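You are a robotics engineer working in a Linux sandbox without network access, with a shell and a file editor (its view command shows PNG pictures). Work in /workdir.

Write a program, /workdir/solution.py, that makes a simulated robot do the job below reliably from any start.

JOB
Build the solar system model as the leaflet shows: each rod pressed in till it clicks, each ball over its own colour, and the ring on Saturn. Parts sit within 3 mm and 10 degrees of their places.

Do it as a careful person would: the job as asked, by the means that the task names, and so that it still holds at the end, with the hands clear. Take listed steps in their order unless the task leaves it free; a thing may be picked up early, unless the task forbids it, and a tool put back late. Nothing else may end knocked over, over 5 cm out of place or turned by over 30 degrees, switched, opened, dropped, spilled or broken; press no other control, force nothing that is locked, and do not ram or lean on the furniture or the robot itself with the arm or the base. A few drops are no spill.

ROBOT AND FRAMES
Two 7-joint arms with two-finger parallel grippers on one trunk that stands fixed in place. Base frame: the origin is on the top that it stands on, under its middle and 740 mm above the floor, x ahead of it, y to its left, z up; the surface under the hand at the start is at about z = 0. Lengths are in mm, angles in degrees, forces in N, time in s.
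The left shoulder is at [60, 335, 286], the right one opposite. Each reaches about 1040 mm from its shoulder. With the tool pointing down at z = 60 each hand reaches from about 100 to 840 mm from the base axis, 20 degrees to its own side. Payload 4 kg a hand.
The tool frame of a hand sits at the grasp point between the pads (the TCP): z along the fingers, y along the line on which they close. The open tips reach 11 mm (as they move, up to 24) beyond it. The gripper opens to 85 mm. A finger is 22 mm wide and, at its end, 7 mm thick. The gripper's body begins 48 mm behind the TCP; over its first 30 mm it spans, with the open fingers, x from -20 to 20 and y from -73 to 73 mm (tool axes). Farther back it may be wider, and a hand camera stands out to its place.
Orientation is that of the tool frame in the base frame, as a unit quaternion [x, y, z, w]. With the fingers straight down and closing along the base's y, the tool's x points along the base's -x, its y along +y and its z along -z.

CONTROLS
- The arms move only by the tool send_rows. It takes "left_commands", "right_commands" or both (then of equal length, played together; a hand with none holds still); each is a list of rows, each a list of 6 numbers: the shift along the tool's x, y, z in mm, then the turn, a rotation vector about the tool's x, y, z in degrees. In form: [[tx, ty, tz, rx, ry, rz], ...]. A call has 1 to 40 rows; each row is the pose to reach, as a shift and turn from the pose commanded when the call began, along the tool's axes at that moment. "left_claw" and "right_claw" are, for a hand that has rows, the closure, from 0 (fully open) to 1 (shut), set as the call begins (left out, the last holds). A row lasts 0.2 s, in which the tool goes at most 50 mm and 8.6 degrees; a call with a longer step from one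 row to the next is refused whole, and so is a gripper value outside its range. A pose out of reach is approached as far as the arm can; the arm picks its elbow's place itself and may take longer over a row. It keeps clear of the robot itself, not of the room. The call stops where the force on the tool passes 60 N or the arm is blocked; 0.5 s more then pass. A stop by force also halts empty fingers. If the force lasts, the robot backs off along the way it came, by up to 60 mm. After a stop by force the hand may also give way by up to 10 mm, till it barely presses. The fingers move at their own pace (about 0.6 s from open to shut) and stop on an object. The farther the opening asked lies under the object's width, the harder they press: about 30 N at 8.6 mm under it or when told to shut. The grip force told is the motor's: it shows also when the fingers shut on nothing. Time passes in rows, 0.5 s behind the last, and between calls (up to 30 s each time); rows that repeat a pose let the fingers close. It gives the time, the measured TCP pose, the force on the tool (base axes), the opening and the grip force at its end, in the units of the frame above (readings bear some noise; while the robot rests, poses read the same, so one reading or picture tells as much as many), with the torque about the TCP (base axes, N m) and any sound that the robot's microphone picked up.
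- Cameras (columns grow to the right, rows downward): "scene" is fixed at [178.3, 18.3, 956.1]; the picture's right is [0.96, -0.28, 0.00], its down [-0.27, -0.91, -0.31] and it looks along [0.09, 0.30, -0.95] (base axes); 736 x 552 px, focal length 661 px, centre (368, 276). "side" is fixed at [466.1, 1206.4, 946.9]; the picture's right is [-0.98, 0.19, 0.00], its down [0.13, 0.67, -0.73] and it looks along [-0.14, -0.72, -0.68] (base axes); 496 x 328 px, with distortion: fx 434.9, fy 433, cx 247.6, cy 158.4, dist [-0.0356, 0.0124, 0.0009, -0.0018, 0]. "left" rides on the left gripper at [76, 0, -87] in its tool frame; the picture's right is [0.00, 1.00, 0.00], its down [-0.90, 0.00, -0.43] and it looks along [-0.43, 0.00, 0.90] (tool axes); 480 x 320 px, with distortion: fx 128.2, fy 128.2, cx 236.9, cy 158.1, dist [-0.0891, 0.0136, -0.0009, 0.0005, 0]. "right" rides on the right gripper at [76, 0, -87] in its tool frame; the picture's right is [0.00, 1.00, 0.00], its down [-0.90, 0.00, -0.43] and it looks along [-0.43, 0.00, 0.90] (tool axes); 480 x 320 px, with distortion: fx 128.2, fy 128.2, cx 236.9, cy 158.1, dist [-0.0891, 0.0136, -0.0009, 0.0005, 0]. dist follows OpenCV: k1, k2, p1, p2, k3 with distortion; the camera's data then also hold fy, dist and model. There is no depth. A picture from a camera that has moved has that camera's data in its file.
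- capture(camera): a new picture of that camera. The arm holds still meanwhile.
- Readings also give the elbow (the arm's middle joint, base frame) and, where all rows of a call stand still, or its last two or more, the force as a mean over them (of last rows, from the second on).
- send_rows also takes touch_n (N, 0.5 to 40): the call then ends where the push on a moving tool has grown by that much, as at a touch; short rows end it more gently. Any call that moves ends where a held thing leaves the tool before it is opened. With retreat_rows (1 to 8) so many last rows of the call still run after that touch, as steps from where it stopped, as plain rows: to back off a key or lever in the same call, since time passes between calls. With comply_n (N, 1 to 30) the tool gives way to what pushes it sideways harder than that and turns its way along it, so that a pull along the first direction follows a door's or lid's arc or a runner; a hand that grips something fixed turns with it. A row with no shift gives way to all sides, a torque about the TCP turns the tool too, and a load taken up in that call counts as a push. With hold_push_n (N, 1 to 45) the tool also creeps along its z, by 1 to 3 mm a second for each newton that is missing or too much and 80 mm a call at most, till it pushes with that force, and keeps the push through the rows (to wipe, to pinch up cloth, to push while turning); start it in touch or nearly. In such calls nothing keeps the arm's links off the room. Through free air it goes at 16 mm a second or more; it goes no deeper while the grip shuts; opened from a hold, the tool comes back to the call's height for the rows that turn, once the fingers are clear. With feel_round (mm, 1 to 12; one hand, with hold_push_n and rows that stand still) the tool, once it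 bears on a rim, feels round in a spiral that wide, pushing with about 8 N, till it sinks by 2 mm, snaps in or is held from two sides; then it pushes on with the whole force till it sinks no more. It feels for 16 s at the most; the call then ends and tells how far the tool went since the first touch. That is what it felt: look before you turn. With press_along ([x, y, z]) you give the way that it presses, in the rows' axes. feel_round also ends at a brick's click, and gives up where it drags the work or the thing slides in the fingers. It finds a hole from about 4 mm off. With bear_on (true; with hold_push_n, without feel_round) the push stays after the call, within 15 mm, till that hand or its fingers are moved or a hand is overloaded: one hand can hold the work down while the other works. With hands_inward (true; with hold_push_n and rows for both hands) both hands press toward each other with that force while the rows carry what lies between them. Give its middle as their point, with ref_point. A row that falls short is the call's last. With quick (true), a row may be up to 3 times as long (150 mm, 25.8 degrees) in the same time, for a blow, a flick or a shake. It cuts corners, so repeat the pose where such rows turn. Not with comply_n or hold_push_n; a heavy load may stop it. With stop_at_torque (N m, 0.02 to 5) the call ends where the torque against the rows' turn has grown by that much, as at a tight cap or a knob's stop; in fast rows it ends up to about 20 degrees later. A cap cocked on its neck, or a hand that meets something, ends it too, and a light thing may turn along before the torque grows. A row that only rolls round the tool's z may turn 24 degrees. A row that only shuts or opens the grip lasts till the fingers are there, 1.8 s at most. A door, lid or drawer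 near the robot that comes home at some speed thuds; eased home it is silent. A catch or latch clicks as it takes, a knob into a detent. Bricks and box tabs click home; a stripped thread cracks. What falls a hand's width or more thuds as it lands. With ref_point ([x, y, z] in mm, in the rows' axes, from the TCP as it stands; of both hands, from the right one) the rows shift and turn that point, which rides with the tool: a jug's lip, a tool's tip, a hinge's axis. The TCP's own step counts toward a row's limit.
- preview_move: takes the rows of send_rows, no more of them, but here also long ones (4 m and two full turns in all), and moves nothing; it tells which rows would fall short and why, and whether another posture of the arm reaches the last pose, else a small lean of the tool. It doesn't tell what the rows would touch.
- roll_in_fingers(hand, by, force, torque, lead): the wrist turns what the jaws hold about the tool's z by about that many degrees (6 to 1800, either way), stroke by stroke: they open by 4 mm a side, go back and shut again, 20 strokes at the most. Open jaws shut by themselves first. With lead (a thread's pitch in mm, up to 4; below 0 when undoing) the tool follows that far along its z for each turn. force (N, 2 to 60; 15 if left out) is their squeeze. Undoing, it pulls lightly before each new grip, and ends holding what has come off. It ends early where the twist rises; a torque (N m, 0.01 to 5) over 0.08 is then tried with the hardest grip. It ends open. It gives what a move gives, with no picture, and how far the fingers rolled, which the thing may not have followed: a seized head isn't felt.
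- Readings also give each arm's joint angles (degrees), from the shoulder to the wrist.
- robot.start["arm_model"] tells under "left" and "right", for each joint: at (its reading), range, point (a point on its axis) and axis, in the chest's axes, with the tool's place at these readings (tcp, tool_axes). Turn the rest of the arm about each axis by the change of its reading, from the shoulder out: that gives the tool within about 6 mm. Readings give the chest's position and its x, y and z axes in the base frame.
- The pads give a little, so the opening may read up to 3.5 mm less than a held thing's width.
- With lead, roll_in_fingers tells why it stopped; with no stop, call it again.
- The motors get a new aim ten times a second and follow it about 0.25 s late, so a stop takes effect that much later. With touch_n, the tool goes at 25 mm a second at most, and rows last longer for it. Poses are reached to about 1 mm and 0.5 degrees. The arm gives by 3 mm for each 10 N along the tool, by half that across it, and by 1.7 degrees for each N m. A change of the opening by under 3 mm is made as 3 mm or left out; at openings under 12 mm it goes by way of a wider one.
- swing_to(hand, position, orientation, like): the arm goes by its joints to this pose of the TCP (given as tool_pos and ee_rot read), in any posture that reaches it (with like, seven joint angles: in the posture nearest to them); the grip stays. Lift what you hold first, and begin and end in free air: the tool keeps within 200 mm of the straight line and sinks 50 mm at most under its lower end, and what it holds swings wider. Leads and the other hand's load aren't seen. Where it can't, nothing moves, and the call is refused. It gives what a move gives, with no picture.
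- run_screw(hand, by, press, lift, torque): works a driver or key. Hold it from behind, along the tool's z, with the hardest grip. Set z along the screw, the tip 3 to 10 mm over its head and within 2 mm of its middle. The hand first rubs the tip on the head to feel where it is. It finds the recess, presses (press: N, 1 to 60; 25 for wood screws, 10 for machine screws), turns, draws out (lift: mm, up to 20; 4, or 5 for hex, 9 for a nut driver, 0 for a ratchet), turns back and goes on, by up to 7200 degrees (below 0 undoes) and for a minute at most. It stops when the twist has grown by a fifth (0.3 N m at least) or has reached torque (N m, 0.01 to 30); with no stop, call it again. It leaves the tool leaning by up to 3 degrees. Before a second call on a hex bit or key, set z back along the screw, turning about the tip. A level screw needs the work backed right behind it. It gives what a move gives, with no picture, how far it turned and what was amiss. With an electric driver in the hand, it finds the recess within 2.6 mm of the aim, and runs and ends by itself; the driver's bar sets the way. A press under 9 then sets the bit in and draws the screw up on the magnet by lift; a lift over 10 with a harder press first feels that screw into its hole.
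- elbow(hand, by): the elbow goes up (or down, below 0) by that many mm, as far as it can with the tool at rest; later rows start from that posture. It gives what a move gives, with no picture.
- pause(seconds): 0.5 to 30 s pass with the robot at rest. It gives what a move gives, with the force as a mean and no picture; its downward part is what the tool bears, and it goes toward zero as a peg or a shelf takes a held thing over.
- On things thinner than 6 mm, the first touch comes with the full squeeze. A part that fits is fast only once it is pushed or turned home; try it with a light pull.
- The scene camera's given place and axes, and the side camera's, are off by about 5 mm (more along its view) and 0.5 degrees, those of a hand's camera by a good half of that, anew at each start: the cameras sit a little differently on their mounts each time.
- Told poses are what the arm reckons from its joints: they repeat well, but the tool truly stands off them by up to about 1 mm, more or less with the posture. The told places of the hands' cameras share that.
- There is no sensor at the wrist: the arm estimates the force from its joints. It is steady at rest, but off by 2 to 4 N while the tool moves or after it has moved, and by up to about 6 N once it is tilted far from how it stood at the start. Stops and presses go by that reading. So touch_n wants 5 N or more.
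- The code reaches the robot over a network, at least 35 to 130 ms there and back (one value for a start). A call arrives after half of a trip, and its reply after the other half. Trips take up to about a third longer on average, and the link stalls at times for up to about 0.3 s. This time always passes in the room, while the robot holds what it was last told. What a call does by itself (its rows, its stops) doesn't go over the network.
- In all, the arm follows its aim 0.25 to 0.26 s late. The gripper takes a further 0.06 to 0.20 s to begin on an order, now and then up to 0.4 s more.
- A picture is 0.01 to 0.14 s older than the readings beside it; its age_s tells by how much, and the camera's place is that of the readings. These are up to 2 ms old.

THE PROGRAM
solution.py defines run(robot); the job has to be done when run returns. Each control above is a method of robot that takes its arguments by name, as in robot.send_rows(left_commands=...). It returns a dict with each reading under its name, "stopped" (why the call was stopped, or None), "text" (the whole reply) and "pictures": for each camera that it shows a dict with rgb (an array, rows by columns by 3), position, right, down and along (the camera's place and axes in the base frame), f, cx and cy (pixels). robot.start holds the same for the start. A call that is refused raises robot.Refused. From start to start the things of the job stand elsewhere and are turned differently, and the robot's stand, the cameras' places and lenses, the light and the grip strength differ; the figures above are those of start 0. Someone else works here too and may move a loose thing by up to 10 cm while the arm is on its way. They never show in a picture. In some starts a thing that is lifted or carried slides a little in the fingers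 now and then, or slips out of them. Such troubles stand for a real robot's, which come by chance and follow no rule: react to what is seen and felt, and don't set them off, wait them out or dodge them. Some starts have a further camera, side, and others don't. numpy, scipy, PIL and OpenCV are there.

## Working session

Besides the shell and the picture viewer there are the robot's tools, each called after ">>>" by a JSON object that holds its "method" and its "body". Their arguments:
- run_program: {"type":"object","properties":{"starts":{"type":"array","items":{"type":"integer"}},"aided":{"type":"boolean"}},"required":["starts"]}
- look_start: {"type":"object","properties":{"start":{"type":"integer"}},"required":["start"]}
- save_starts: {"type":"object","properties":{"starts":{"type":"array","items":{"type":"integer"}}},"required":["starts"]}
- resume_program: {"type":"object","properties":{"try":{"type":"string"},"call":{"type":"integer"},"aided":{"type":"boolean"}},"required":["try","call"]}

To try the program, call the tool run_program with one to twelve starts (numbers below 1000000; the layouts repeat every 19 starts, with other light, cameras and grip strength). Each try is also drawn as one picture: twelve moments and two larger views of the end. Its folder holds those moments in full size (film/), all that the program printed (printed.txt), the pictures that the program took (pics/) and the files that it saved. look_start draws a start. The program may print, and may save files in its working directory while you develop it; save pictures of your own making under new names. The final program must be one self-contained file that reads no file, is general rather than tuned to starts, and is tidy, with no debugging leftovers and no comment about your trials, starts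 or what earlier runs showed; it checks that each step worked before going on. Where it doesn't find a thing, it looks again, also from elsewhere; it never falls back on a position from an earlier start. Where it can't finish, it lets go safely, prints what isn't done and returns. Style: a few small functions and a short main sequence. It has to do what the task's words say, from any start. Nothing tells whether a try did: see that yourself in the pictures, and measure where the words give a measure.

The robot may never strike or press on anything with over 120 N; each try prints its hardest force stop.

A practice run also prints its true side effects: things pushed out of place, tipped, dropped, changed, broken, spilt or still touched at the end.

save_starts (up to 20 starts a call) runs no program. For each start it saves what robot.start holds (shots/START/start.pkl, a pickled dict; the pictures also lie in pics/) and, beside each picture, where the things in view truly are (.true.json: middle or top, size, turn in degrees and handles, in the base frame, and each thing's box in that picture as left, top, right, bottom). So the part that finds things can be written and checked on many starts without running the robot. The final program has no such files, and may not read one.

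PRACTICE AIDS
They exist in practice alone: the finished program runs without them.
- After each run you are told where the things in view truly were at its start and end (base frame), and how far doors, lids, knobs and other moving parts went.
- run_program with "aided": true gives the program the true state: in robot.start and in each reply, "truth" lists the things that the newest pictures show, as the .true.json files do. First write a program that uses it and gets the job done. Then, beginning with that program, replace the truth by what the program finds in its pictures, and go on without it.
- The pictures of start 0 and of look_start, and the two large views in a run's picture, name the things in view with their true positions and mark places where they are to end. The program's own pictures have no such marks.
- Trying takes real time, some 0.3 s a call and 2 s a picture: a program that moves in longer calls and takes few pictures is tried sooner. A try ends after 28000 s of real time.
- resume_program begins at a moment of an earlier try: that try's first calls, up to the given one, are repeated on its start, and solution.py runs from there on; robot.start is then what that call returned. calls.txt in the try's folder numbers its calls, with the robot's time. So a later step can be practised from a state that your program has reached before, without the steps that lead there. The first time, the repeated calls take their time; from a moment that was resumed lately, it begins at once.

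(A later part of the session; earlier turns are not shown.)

View /workdir/runs/032_start208/film.png

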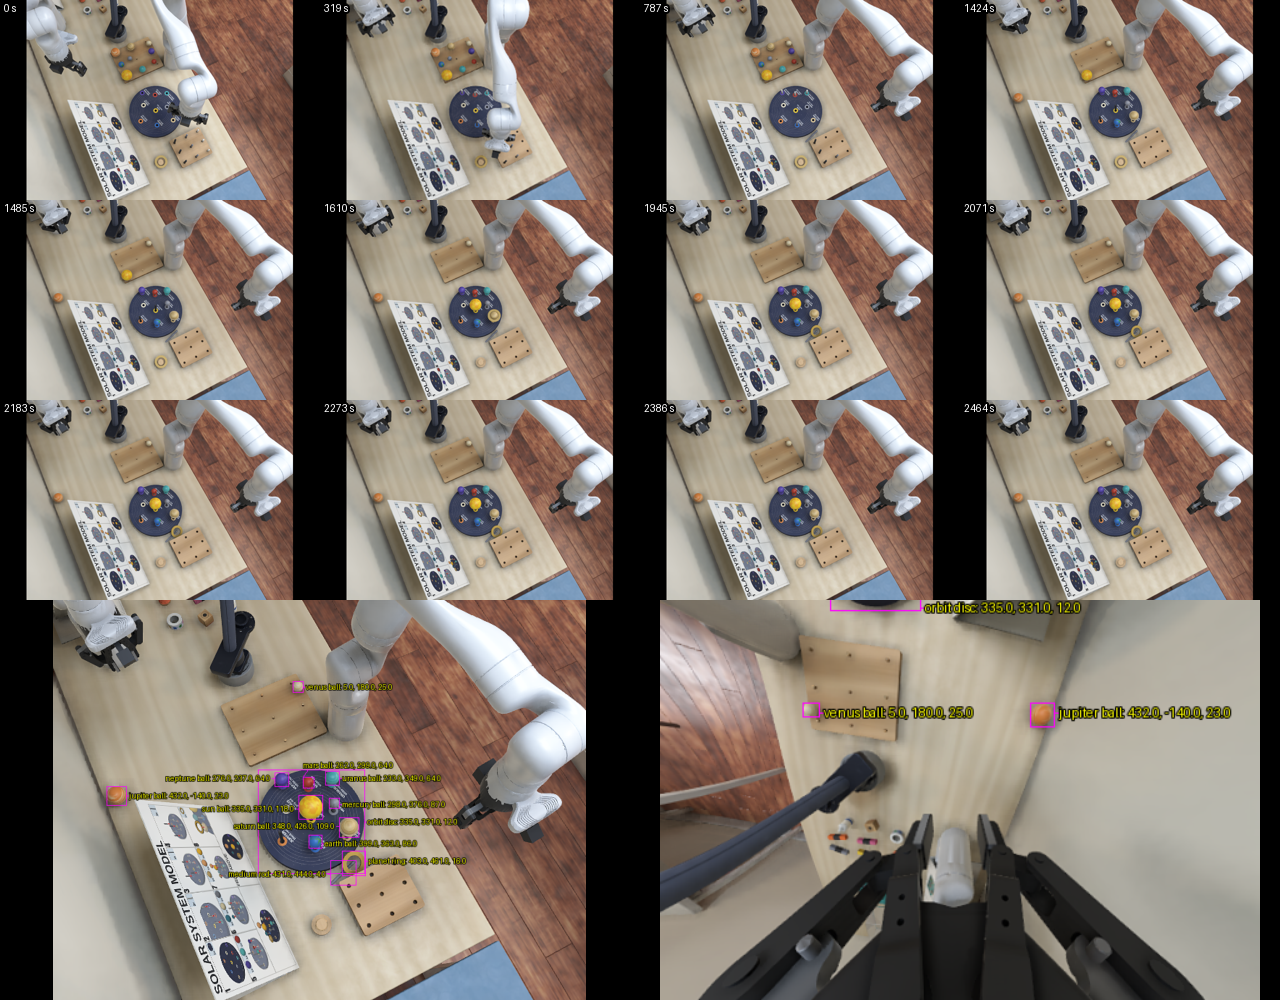

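View /workdir/runs/032_start211/film.png

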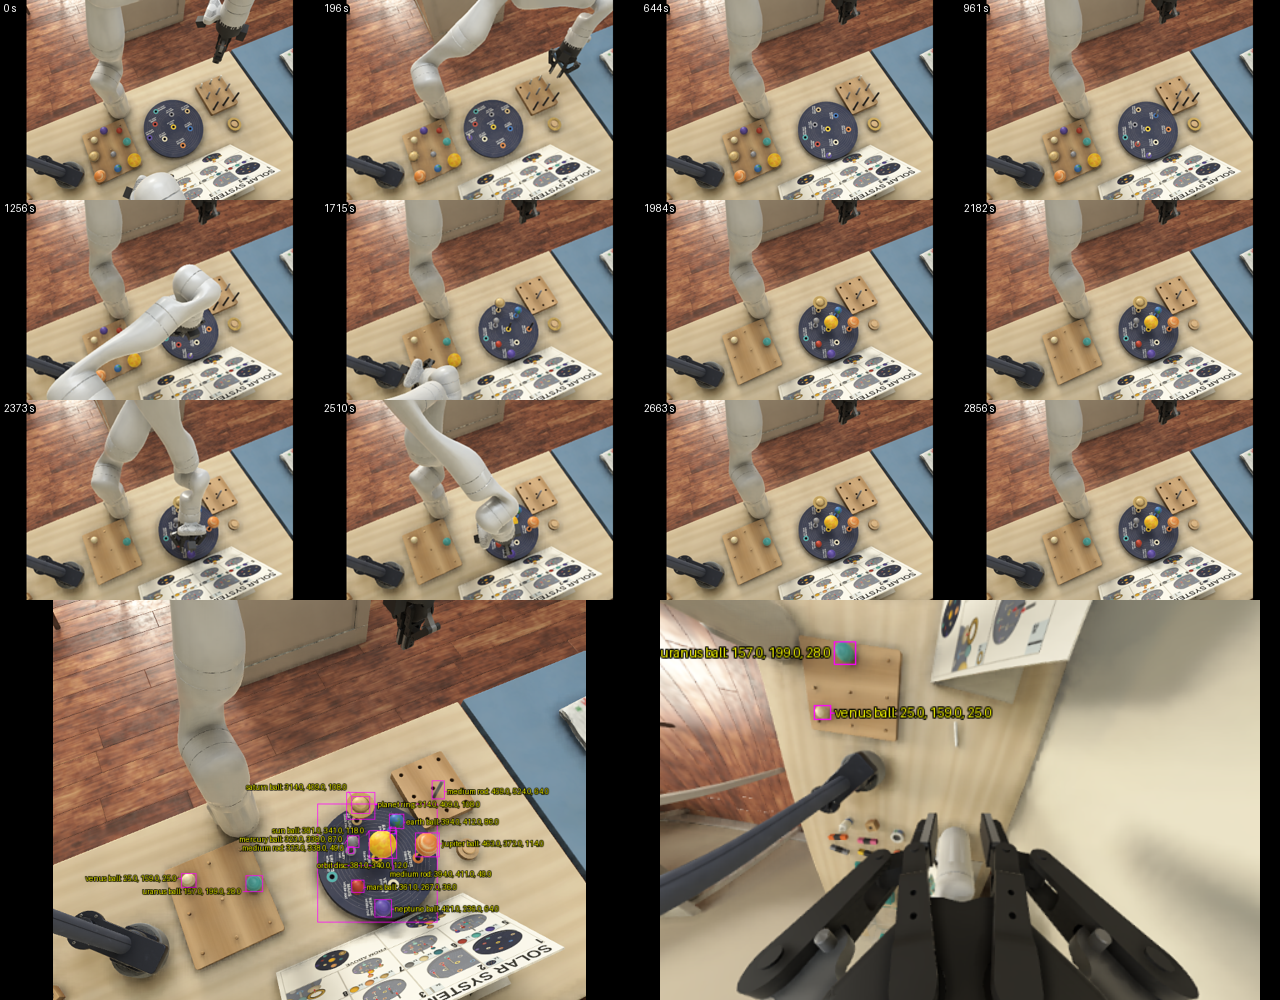

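```bash
cd /workdir && cat dev/p1_kit.py dev/p2_see.py
```

```text
"""Builds the solar system model: nine rods clicked into the disc, nine balls on them, the ring on Saturn."""
import copy
import itertools
import re

import cv2
import numpy as np
from scipy.ndimage import maximum_filter
from scipy.optimize import least_squares
from scipy.spatial.transform import Rotation

UP = np.array([0.0, 0.0, 1.0])

# ---------------------------------------------------------------- the kit (mm, degrees)

DISC_TOP, DISC_RADIUS, SOCKET_RADIUS, SOCKET_DEPTH = 24.0, 128.0, 12.0, 15.0
RACK_TOP, RACK_FLOOR, RACK_PITCH, RACK_HALF = 24.0, 6.0, (60.0, 50.0, 0.0), (77.0, 67.0)
TRAY_TOP, PEG_HEIGHT, TRAY_PITCH, TRAY_HALF = 12.0, 10.0, (85.0, 72.0, 0.0), (110.0, 95.0)
ROD_RADIUS, BALL_FLAT, LEDGE_RADIUS, LEDGE_DROP = 4.0, 6.0, 22.0, 3.5
RING_OUTER, RING_INNER, RING_THICKNESS, STAND_TOP = 29.0, 19.0, 5.0, 14.0
LEAFLET_REACH, LEAFLET_LENGTH, LEAFLET_SLOPE = 210.0, 300.0, 60.0

# A tone is (log red/green, log green/blue, log brightness against the picture's bright parts).
RODS = {  # length, tone
    "white": (58.0, (0.01, 0.04, -0.05)),
    "grey": (80.0, (0.0, 0.01, -0.6)),
    "black": (102.0, (0.02, 0.04, -1.4)),
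}
PLANETS = {  # in the leaflet's order: rod, socket (radius, angle), ball radius, peg on the tray, tone
    "neptune": ("white", (112, 356), 16.5, (1, 0), (0.15, -0.62, -0.75)),
    "uranus": ("white", (104, 288), 17.0, (0, -1), (-0.62, 0.01, -0.55)),
    "mars": ("white", (80, 322), 13.0, (1, -1), (0.78, 0.20, -0.9)),
    "earth": ("grey", (72, 145), 15.0, (-1, 0), (-0.51, -0.27, -0.7)),
    "venus": ("grey", (65, 25), 14.0, (1, 1), (0.05, 0.19, -0.2)),
    "mercury": ("grey", (58, 248), 12.0, (0, 0), (-0.02, -0.04, -0.5)),
    "saturn": ("black", (96, 200), 18.0, (0, 1), (0.13, 0.35, -0.35)),
    "jupiter": ("black", (88, 86), 23.0, (-1, 1), (0.36, 0.45, -0.4)),
    "sun": ("black", (0, 0), 27.0, (-1, -1), (0.22, 1.09, -0.4)),
}
RING_TONE = (0.14, 0.47, -0.35)


def unit(v):
    return v / (np.linalg.norm(v, axis=-1, keepdims=True) + 1e-9)


def heading(degrees):
    """The level direction at this angle from x."""
    a = np.radians(degrees)
    return np.stack([np.cos(a), np.sin(a), 0 * a], -1)


def bearing(v):
    return np.degrees(np.arctan2(v[1], v[0]))


def placed(points, pose):
    """Points of a body, seen in the base frame; pose is x, y, z, yaw and optionally two leans."""
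    angles = np.r_[pose[3:], 0, 0][:3]
    return Rotation.from_euler("ZYX", angles, degrees=True).apply(points) + pose[:3]


def relative(points, pose):
    """Points of the base frame, seen from a level body."""
    return placed(points - pose[:3], [0, 0, 0, -pose[3]])


SOCKETS = {name: spec[1][0] * heading(spec[1][1]) for name, spec in PLANETS.items()}
PEGS = np.array([(*spec[3], 0) for spec in PLANETS.values()]) * TRAY_PITCH
RACK_HOLES = np.array(list(itertools.product((-1, 0, 1), (-1, 0, 1), (0,)))) * RACK_PITCH
LEAFLET = Rotation.from_euler("x", -LEAFLET_SLOPE, degrees=True).apply(list(itertools.product(  # points behind it
    np.linspace(35 - LEAFLET_REACH, LEAFLET_REACH - 35, 9), np.linspace(0, 30 - LEAFLET_LENGTH, 7), [-54])))


def circle(centre, radius, eye, count=24):
    """Outline of a level circle: points, and outward normals square to the line of sight."""
    out = heading(np.arange(count) * 360 / count)
    points = centre[..., None, :] + radius * out
    return points, unit(np.cross(points - eye, np.cross(UP, out)))


def beads(start, end, radius):
    """A rod-shaped obstacle as a row of spheres (x, y, z, radius)."""
    centres = np.linspace(start, end, 2 + int(1.5 * np.linalg.norm(np.subtract(end, start)) / radius))
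    return np.c_[centres, np.full(len(centres), radius)]


def joined(outlines):
    return tuple(np.concatenate(each, -2) for each in zip(*outlines))


class Part:
    """A loose part of the kit.

    pos is its middle (None while unknown) and axis the direction that is to point up. Its lowest point lies foot
    under its middle; when it is in place, its middle is seat above the disc, having gone down by entry from the
    first touch. It goes in from capture off, stops lower from funnel off, and cannot fall once it is in by catch.
    tilts are those that suit the hand. It has strayed once it has left its holder, and is lost while it is not
    known which way up it is."""
    handle = 0.0

    def __init__(self, name, planet, tone, width, foot):
        self.name, self.planet, self.tone, self.width, self.foot = name, planet, np.array(tone), width, foot
        self.pos, self.axis, self.ruled_out = None, UP, []
        self.strayed, self.lost, self.done = False, False, False

    @property
    def upright(self):
        return self.axis[2] > 0.98

    @property
    def lying(self):
        """Whether it is a rod that stands on neither end."""
        return False

    def rule_out(self, place):
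        """Notes that it is not at the place."""
        self.pos, self.ruled_out = None, [*self.ruled_out, (*place[:2], 12)]

    def underside(self):
        """Points on which it may rest, from its middle."""
        return [-self.foot * UP]

    def attitudes(self, roughly_known):
        """The directions that its axis may have."""
        return [self.axis]


class Rod(Part):
    """Only one end clicks in, and both look alike: once a rod has been lost, its axis may point the wrong way."""
    capture, funnel, catch, entry, tilts = 0.65, 2.7, 7.5, SOCKET_DEPTH, (0, -7, 7, -14, 14, -20, -26, -33)

    def __init__(self, planet):
        colour = PLANETS[planet][0]
        length, tone = RODS[colour]
        super().__init__(f"{colour} rod of {planet}", planet, tone, 2 * ROD_RADIUS, length / 2)
        self.seat, self.handle, self.nest = self.foot - SOCKET_DEPTH, 0.36 * self.foot, None

    @property
    def lying(self):
        return abs(self.axis[2]) < 0.98

    def underside(self):
        along = np.linspace(-self.foot, self.foot, 9)[:, None] * self.axis
        return along - ROD_RADIUS * UP if self.lying else [-self.foot * UP]

    def attitudes(self, roughly_known):
        if not roughly_known:
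            return [UP, *heading(np.arange(0, 180, 5))]
        turns = itertools.product((-5, 0, 5), np.arange(-0.4, 0.41, 0.1))
        return [unit(heading(bearing(self.axis) + turn) + rise * UP) for turn, rise in turns] if self.lying else [UP]

    def spheres(self):
        return beads(self.pos - (self.foot - 2) * self.axis, self.pos + (self.foot - 2) * self.axis, ROD_RADIUS + 0.5)

    def body(self, centre, eye, count=5):
        hidden = 0 if self.lying else RACK_TOP - RACK_FLOOR
        return centre[..., None, :] + np.linspace(hidden + 4 - self.foot, self.foot - 4, count)[:, None] * self.axis

    def outline(self, centre, eye, count=24):
        core = self.body(centre, eye, count // 2)
        side = unit(np.cross(core - eye, self.axis))
        ends = np.repeat([self.axis, -self.axis], count // 12, 0) if self.lying else []
        caps = [(centre[..., None, :] + self.foot * end, end + 0 * core[..., :1, :]) for end in ends]
        return joined([*((core + ROD_RADIUS * s, s) for s in (side, -side)), *caps])


class Ball(Part):
    capture, funnel, catch, tilts = 2.0, 0.0, 5.0, (35, 30, 40, 25, 45, 18, 52, 10, 0, -10, -20)

    def __init__(self, planet):
        rod, _, self.radius, _, tone = PLANETS[planet]
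        width = 2 * (LEDGE_RADIUS if planet == "saturn" else self.radius)
        super().__init__(f"{planet} ball", planet, tone, width, np.sqrt(self.radius ** 2 - BALL_FLAT ** 2))
        bore = min(1.2 * self.radius, 20)
        self.seat, self.entry = RODS[rod][0] - SOCKET_DEPTH + self.radius - bore, bore - self.radius + self.foot

    def underside(self):
        return [-(self.foot if self.upright else self.radius) * UP]

    def spheres(self):
        return np.array([[*self.pos, self.width / 2]])

    def rim(self, centre, eye, count):
        sight = (centre - eye)[..., None, :]
        across = unit(np.cross(sight, UP + [1e-3, 0, 0]))
        turn = heading(np.arange(count) * 360 / count)
        out = turn[:, :1] * across + turn[:, 1:2] * unit(np.cross(sight, across))
        return out, self.radius / np.sqrt(np.maximum(1 - self.radius ** 2 / (sight ** 2).sum(-1, keepdims=True), 0.1))

    def body(self, centre, eye):
        out, radius = self.rim(centre, eye, 6)
        return centre[..., None, :] + 0.6 * radius * out

    def outline(self, centre, eye, count=24):
        out, radius = self.rim(centre, eye, count)
        outlines = [(centre[..., None, :] + radius * out, out)]
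        if self.planet == "saturn" and self.upright:
            outlines.append(circle(centre - LEDGE_DROP * UP, LEDGE_RADIUS, eye, count // 2))
        return joined(outlines)


class Ring(Part):
    capture, funnel, catch, entry, tilts = 2.5, 0.0, 9.0, 18.0, (15, 8, 22, 0, 30, -10, 40, -20)

    def __init__(self):
        super().__init__("ring", "saturn", RING_TONE, 2 * RING_OUTER, RING_THICKNESS / 2)
        self.seat = Ball("saturn").seat

    def spheres(self):
        return np.c_[circle(self.pos, RING_OUTER - 4, UP)[0], np.full(24, 4.5)]

    def body(self, centre, eye):
        return circle(centre + self.foot * UP, (RING_OUTER + RING_INNER) / 2, eye, 8)[0]

    def outline(self, centre, eye, count=24):
        top = centre + self.foot * UP
        inner, outward = circle(top, RING_INNER, eye, count // 2)
        return joined([circle(top, RING_OUTER, eye, count // 2), (inner, -outward)])


# ---------------------------------------------------------------- seeing

WORK_AREA = np.array([[-150.0, -150.0], [750.0, 750.0]])
OPPONENT = np.array([[0.33, 0.34, 0.33], [1.0, -1.0, 0.0], [0.6, 0.6, -1.2]])


class View:
    """A picture with its camera. blind holds boxes (eight corners each) that hide what lies behind them."""
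    def __init__(self, picture, mount=np.zeros(6), blind=()):
        self.eye = np.array(picture["position"], float)
        self.axes = np.array([picture[k] for k in ("right", "down", "along")], float)
        self.focal = np.array([picture["f"], picture.get("fy", picture["f"])])
        self.centre = np.array([picture["cx"], picture["cy"]])
        self.lens = np.array(picture.get("dist", np.zeros(5)), float)
        moved = self.remounted(mount)
        self.eye, self.axes = moved.eye, moved.axes
        rgb = np.asarray(picture["rgb"], np.float32)[..., :3]
        self.bright = np.percentile(rgb.mean(-1), 85)
        self.image = cv2.resize(rgb, None, fx=2, fy=2, interpolation=cv2.INTER_CUBIC).clip(0, 255)
        for corners in blind:
            cv2.fillConvexPoly(self.image, cv2.convexHull(np.int32(2 * self.project(corners) + 1)), [np.nan] * 3)

    def hide(self, spheres):
        """Blanks out what these spheres (x, y, z, radius) cover."""
        for *centre, radius in spheres:
            u, v, w = np.int32(2 * self.project(centre + radius * np.r_[[0 * UP], self.axes[:2]]) + 1)
            cv2.circle(self.image, u.tolist(), int(min(np.linalg.norm([v - u, w - u], axis=1))), [np.nan] * 3, -1)

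    def remounted(self, mount):
        """The same picture from a camera that is shifted and turned by mount, in its own axes."""
        view = copy.copy(self)
        view.eye = self.eye + mount[:3] @ self.axes
        view.axes = Rotation.from_rotvec(mount[3:], degrees=True).as_matrix() @ self.axes
        return view

    def project(self, points):
        seen = (points - self.eye) @ self.axes.T
        depth = np.maximum(seen[..., 2], 0.3 * np.linalg.norm(seen, axis=-1))
        x, y = seen[..., 0] / depth, seen[..., 1] / depth
        k1, k2, p1, p2, k3 = self.lens
        r2 = x * x + y * y
        gain = 1 + r2 * (k1 + r2 * (k2 + r2 * k3)) + 2 * (p1 * y + p2 * x)
        return np.stack([x * gain + p2 * r2, y * gain + p1 * r2], -1) * self.focal + self.centre

    def colours(self, pixels):
        """Colours at these pixels; NaN where hidden or outside the picture."""
        count = pixels.size // 2
        where = np.resize(np.float32(2 * pixels + 0.5), (count // 1024 + 1, 1024, 2))
        seen = cv2.remap(self.image, where, None, cv2.INTER_LINEAR, borderValue=[np.nan] * 3)
        return seen.reshape(-1, 3)[:count].reshape(*pixels.shape[:-1], 3)

    def traced(self, points, normals):
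        pixels = self.project(points)
        return pixels, unit(self.project(points + 0.1 * normals) - pixels)

    def contrast(self, a, b):
        """How much two colours differ, relative to their brightness."""
        return np.linalg.norm((a - b) @ OPPONENT.T, axis=-1) / (0.5 * (a + b).mean(-1) + 0.3 * self.bright)

    def edges(self, points, normals, reach):
        """The strongest edge within reach pixels across each outline point: pixel, direction and weight."""
        pixels, across = self.traced(points, normals)
        steps = np.arange(-reach - 0.75, reach + 0.76, 0.25)
        profile = self.colours(pixels[:, None] + steps[:, None] * across[:, None])
        slope = np.linalg.norm((profile[:, 4:] - profile[:, :-4]) @ OPPONENT.T, axis=-1)
        visible = np.isfinite(slope).all(1)
        slope, steps, row = np.nan_to_num(slope), steps[2:-2], np.arange(len(pixels))
        peaks = (slope[:, 1:-1] >= slope[:, 2:]) & (slope[:, 1:-1] >= slope[:, :-2])
        best = 1 + (peaks * slope[:, 1:-1] / (1 + (steps[1:-1] / reach) ** 2)).argmax(1)
        before, peak, after = (slope[row, best + k] for k in (-1, 0, 1))
        shift = steps[best] + 0.125 * np.clip((after - before) / (2 * peak - before - after + 1e-6), -1, 1)
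        weight = np.clip((peak / self.bright - 0.01) / 0.04, 0, 1) * peaks.any(1)
        return pixels + shift[:, None] * across, across, np.where(visible, weight, np.nan)


def fit(model, start, spread, reaches=(3, 2, 1.5)):
    """Fits model(values) -> [(view, points, normals)] to the edges in the views.

    Gives the values and, for each outline point, how well an edge supports it (NaN where hidden)."""
    start, spread = np.array(start, float), np.r_[spread, 0.3]
    values = np.r_[start, 0]
    for reach in reaches:
        found = [view.edges(points, normals, reach) for view, points, normals in model(values[:-1])]
        pixels, across, weight = (np.concatenate(each) for each in zip(*found))

        def gaps(v):
            traced = np.concatenate([view.project(points) for view, points, _ in model(v[:-1])])
            return ((traced - pixels) * across).sum(1) + v[-1]

        def misfit(v):
            g = gaps(v)
            soft = np.sign(g) * np.sqrt(np.log1p((g / 0.4) ** 2))
            return np.r_[soft * np.nan_to_num(weight), (v - np.r_[start, 0]) / spread]

        values = least_squares(misfit, values, x_scale=spread, xtol=1e-4).x
    return values[:-1], weight * (np.abs(gaps(values)) < 0.7)


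def share(values):
    """The mean along the last axis, in which hidden samples count only where they are most."""
    return np.nansum(values, -1) / np.maximum(np.isfinite(values).sum(-1), 0.5 * values.shape[-1])


def likeness(view, part, centres):
    """For each centre, from 0 to 1, how much the view looks as if the part were there."""
    logs = np.log(view.colours(view.project(part.body(centres, view.eye))) + 15)
    tone = np.stack([logs[..., 0] - logs[..., 1], logs[..., 1] - logs[..., 2],
                     logs.mean(-1) - np.log(view.bright + 15)], -1)
    slack = np.r_[0.1 + 0.25 * np.abs(part.tone[:2]), 0.45]
    score = share(np.exp(-0.5 * (((tone - part.tone) / slack) ** 2).sum(-1)))
    worth = score > 0.15
    pixels, across = view.traced(*part.outline(centres[worth], view.eye))
    step = view.contrast(view.colours(pixels - 1.3 * across), view.colours(pixels + 1.3 * across))
    score[~worth] = 0
    score[worth] = np.sqrt(score[worth]) * share(np.tanh(step / 0.14) ** 2)
    return score


def grid(area, z, step):
    x, y = np.meshgrid(*(np.arange(low, high + step / 2, step) for low, high in np.transpose(area)))
    return np.stack([x, y, np.full_like(x, z)], -1)


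def around(point, reach):
    return np.array([point[:2] - reach, point[:2] + reach])


def best_pattern(maps, offsets, cells, yaws):
    """The pose (x, y, z, yaw) at which score maps over the grid cells, each read at its offset, add up most."""
    step, best = cells[0, 1, 0] - cells[0, 0, 0], (-np.inf, None)
    maps = [maximum_filter(m, 2).astype(np.float32) for m in maps]
    for yaw in yaws:
        shifts = placed(offsets, [0, 0, 0, yaw])[:, :2] / step
        total = sum(cv2.warpAffine(m, np.c_[np.eye(2), -0.5 - s], m.shape[::-1]) for m, s in zip(maps, shifts))
        if total.max() > best[0]:
            best = total.max(), np.r_[cells.reshape(-1, 3)[total.argmax()], yaw]
    return best[1], best[0] / len(maps)


def spot_disc(view, area=WORK_AREA, yaws=np.arange(0, 360, 2)):
    """Rough pose of the disc, from its pattern of bright rings on a dark ground."""
    cells = grid(area, DISC_TOP, 2)
    level = np.nan_to_num(np.log(view.colours(view.project(cells)).max(-1) + 15), nan=4.0).astype(np.float32)
    radius = 2 * np.hypot(*np.mgrid[-9:10, -9:10])
    hole, ring, ground = (cv2.filter2D(level, -1, np.float32(band / band.sum())) for band in
                          (radius < 3, (radius > 6.5) & (radius < 11), (radius > 13.5) & (radius < 18)))
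    ringness = np.clip(np.minimum(ring - hole, ring - ground), 0, 0.4)
    return best_pattern([ringness] * len(SOCKETS), list(SOCKETS.values()), cells, yaws)[0]


def fit_disc(view, rough, trusted=False):
    """The disc's exact pose as this view sees it, or None if its sockets and its rim are not there."""
    start, out = np.r_[rough[:2], DISC_TOP, rough[3], 0, 0], heading(np.arange(0, 360, 3))
    skyline = out[((placed(DISC_RADIUS * out, start) - view.eye) * placed(out, [0, 0, 0, start[3]])).sum(1) > 10]

    def model(pose):
        rim = placed(DISC_RADIUS * skyline, pose)
        sockets = joined(zip(*circle(placed(list(SOCKETS.values()), pose), SOCKET_RADIUS, view.eye, 32)))
        return [(view, *sockets), (view, rim, unit(np.cross(rim - view.eye, np.cross(UP, rim - pose[:3]))))]

    spread = [3, 3, 0.5, 1, 0.1, 0.1] if trusted else [10, 10, 10, 3, 0.6, 0.6]
    pose, support = fit(model, start, spread, (3, 2, 2, 1.5))
    sockets, rim = np.split(support, [32 * len(SOCKETS)])
    found, rimmed = (share(sockets.reshape(-1, 32)) > 0.55).sum(), np.nansum(rim) / max(np.isfinite(rim).sum(), 20)
    return pose if (found >= 4 and rimmed > 0.6) or (trusted and found and rimmed > 0.72) else None


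def calibrate(views, discs):
    """The camera's mount and the disc's pose on which several views agree; and how far one still disagrees."""
    sockets = list(SOCKETS.values())
    seen = [view.project(placed(sockets, disc)) for view, disc in zip(views, discs)]

    def misfit(v):
        true, play = placed(sockets, [v[6], v[7], DISC_TOP, v[8]]), v[9:].reshape(-1, 3)
        gaps = [view.remounted(v[:6]).project(true + p) - pixels for view, pixels, p in zip(views, seen, play)]
        return np.r_[np.ravel(gaps) / 0.1, v[:3] / 3, v[3:6] / 0.2, v[9:] / 0.5]

    best = least_squares(misfit, np.r_[np.zeros(6), discs[-1][[0, 1, 3]], np.zeros(3 * len(views))]).x
    return best[:6], np.insert(best[6:9], 2, DISC_TOP), np.abs(best[9:]).max()


def outside(cells, taken):
    """Which cells lie outside all the circles (x, y, radius) that are taken."""
    taken = np.reshape(taken, (-1, 3))
    return (np.linalg.norm(cells[..., None, :2] - taken[:, :2], axis=-1) > taken[:, 2]).all(-1)


def spot_holder(view, parts, places, floor, taken):
    """The pose of the rack or the tray, from most of its parts standing at their places; None if none shows."""
    cells = grid(WORK_AREA, floor, 2.5)
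    free = outside(cells, taken)
    maps = [likeness(view, part, cells + part.foot * UP) * free for part in parts]
    pose, score = best_pattern(maps, places, cells, np.arange(0, 360, 1.5))
    return pose if score > 0.33 else None


def spot_leaflet(view):
    """The middle of the leaflet's foot, x along it: the line beyond which the beige table turns into white paper."""
    def best(poses, reach):
        foot = poses[:, None, :3] + np.linspace(-reach, reach, 43)[:, None] * heading(poses[:, 3:])
        behind = heading(poses[:, 3:] - 90)
        logs = np.log([view.colours(view.project(foot + step * behind)) + 15 for step in (-9, -3, 3, 7)])
        blue = logs[..., 2] - logs[..., 0]
        return poses[np.nansum(np.tanh((blue[2:].min(0) - blue[:2].max(0)) / 0.08) - 0.3, 1).argmax()]

    lines = itertools.product(range(110, 260, 2), range(28, 63))
    line = best(np.array([(*490 * heading(45) + away * heading(-45), yaw) for away, yaw in lines]), 150)
    return best(line + np.outer(np.arange(-120, 121, 4), np.r_[heading(line[3]), 0]), LEAFLET_REACH)


def novelty(view, earlier, points):
    """For each point, from 0 to 1, how much it has changed since the earlier picture of the same camera."""
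    now, then = (each.colours(view.project(points)) for each in (view, earlier))
    return np.where(np.isnan(now[..., 0]), 0.5, np.nan_to_num(np.tanh(view.contrast(now, then) / 0.08) ** 2, nan=1))


def fit_part(views, part, spread):
    """Moves the part's place, and a lying rod's axis, onto the edges; gives the share of its outline they support."""
    axis, sway = part.axis, 0.1 if part.lying else 1e-4

    def model(v):
        part.pos, part.axis = v[:3], unit(axis + v[3] * np.cross(UP, axis) + v[4] * UP)
        return [(view, *part.outline(part.pos, view.eye, 64)) for view in views]

    values, support = fit(model, np.r_[part.pos, 0, 0], np.r_[spread, sway, sway])
    model(values)
    return share(support)


def spot_hole(views, ball):
    """The direction from the ball's middle in which its hole shows as a dark spot, and how dark that is."""
    height = np.linspace(-0.85, 0.999, 2500)[:, None]
    ways = np.sqrt(1 - height ** 2) * heading(137.508 * np.arange(len(height))) + height * UP
    across, turn = unit(np.cross(ways, UP))[:, None], heading(np.arange(0, 360, 45))
    out = turn[:, :1] * across + turn[:, 1:2] * np.cross(ways[:, None], across)
    mouth, lip = (ball.pos + ball.foot * ways[:, None] + radius * out for radius in (2.3, BALL_FLAT + 1))
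    total, weights = 0, 0.15
    for view in views:
        inner, outer = (np.log(view.colours(view.project(points)).max(-1) + 10) for points in (mouth, lip))
        dark = np.sort(outer, 1)[:, 1:4].mean(1) - inner.mean(1)
        weight = np.clip(ways @ unit(view.eye - ball.pos) - 0.3, 0, 1) * np.isfinite(dark)
        total, weights = total + weight * np.nan_to_num(dark), weights + weight
    return ways[(total / weights).argmax()], (total / weights).max()
```

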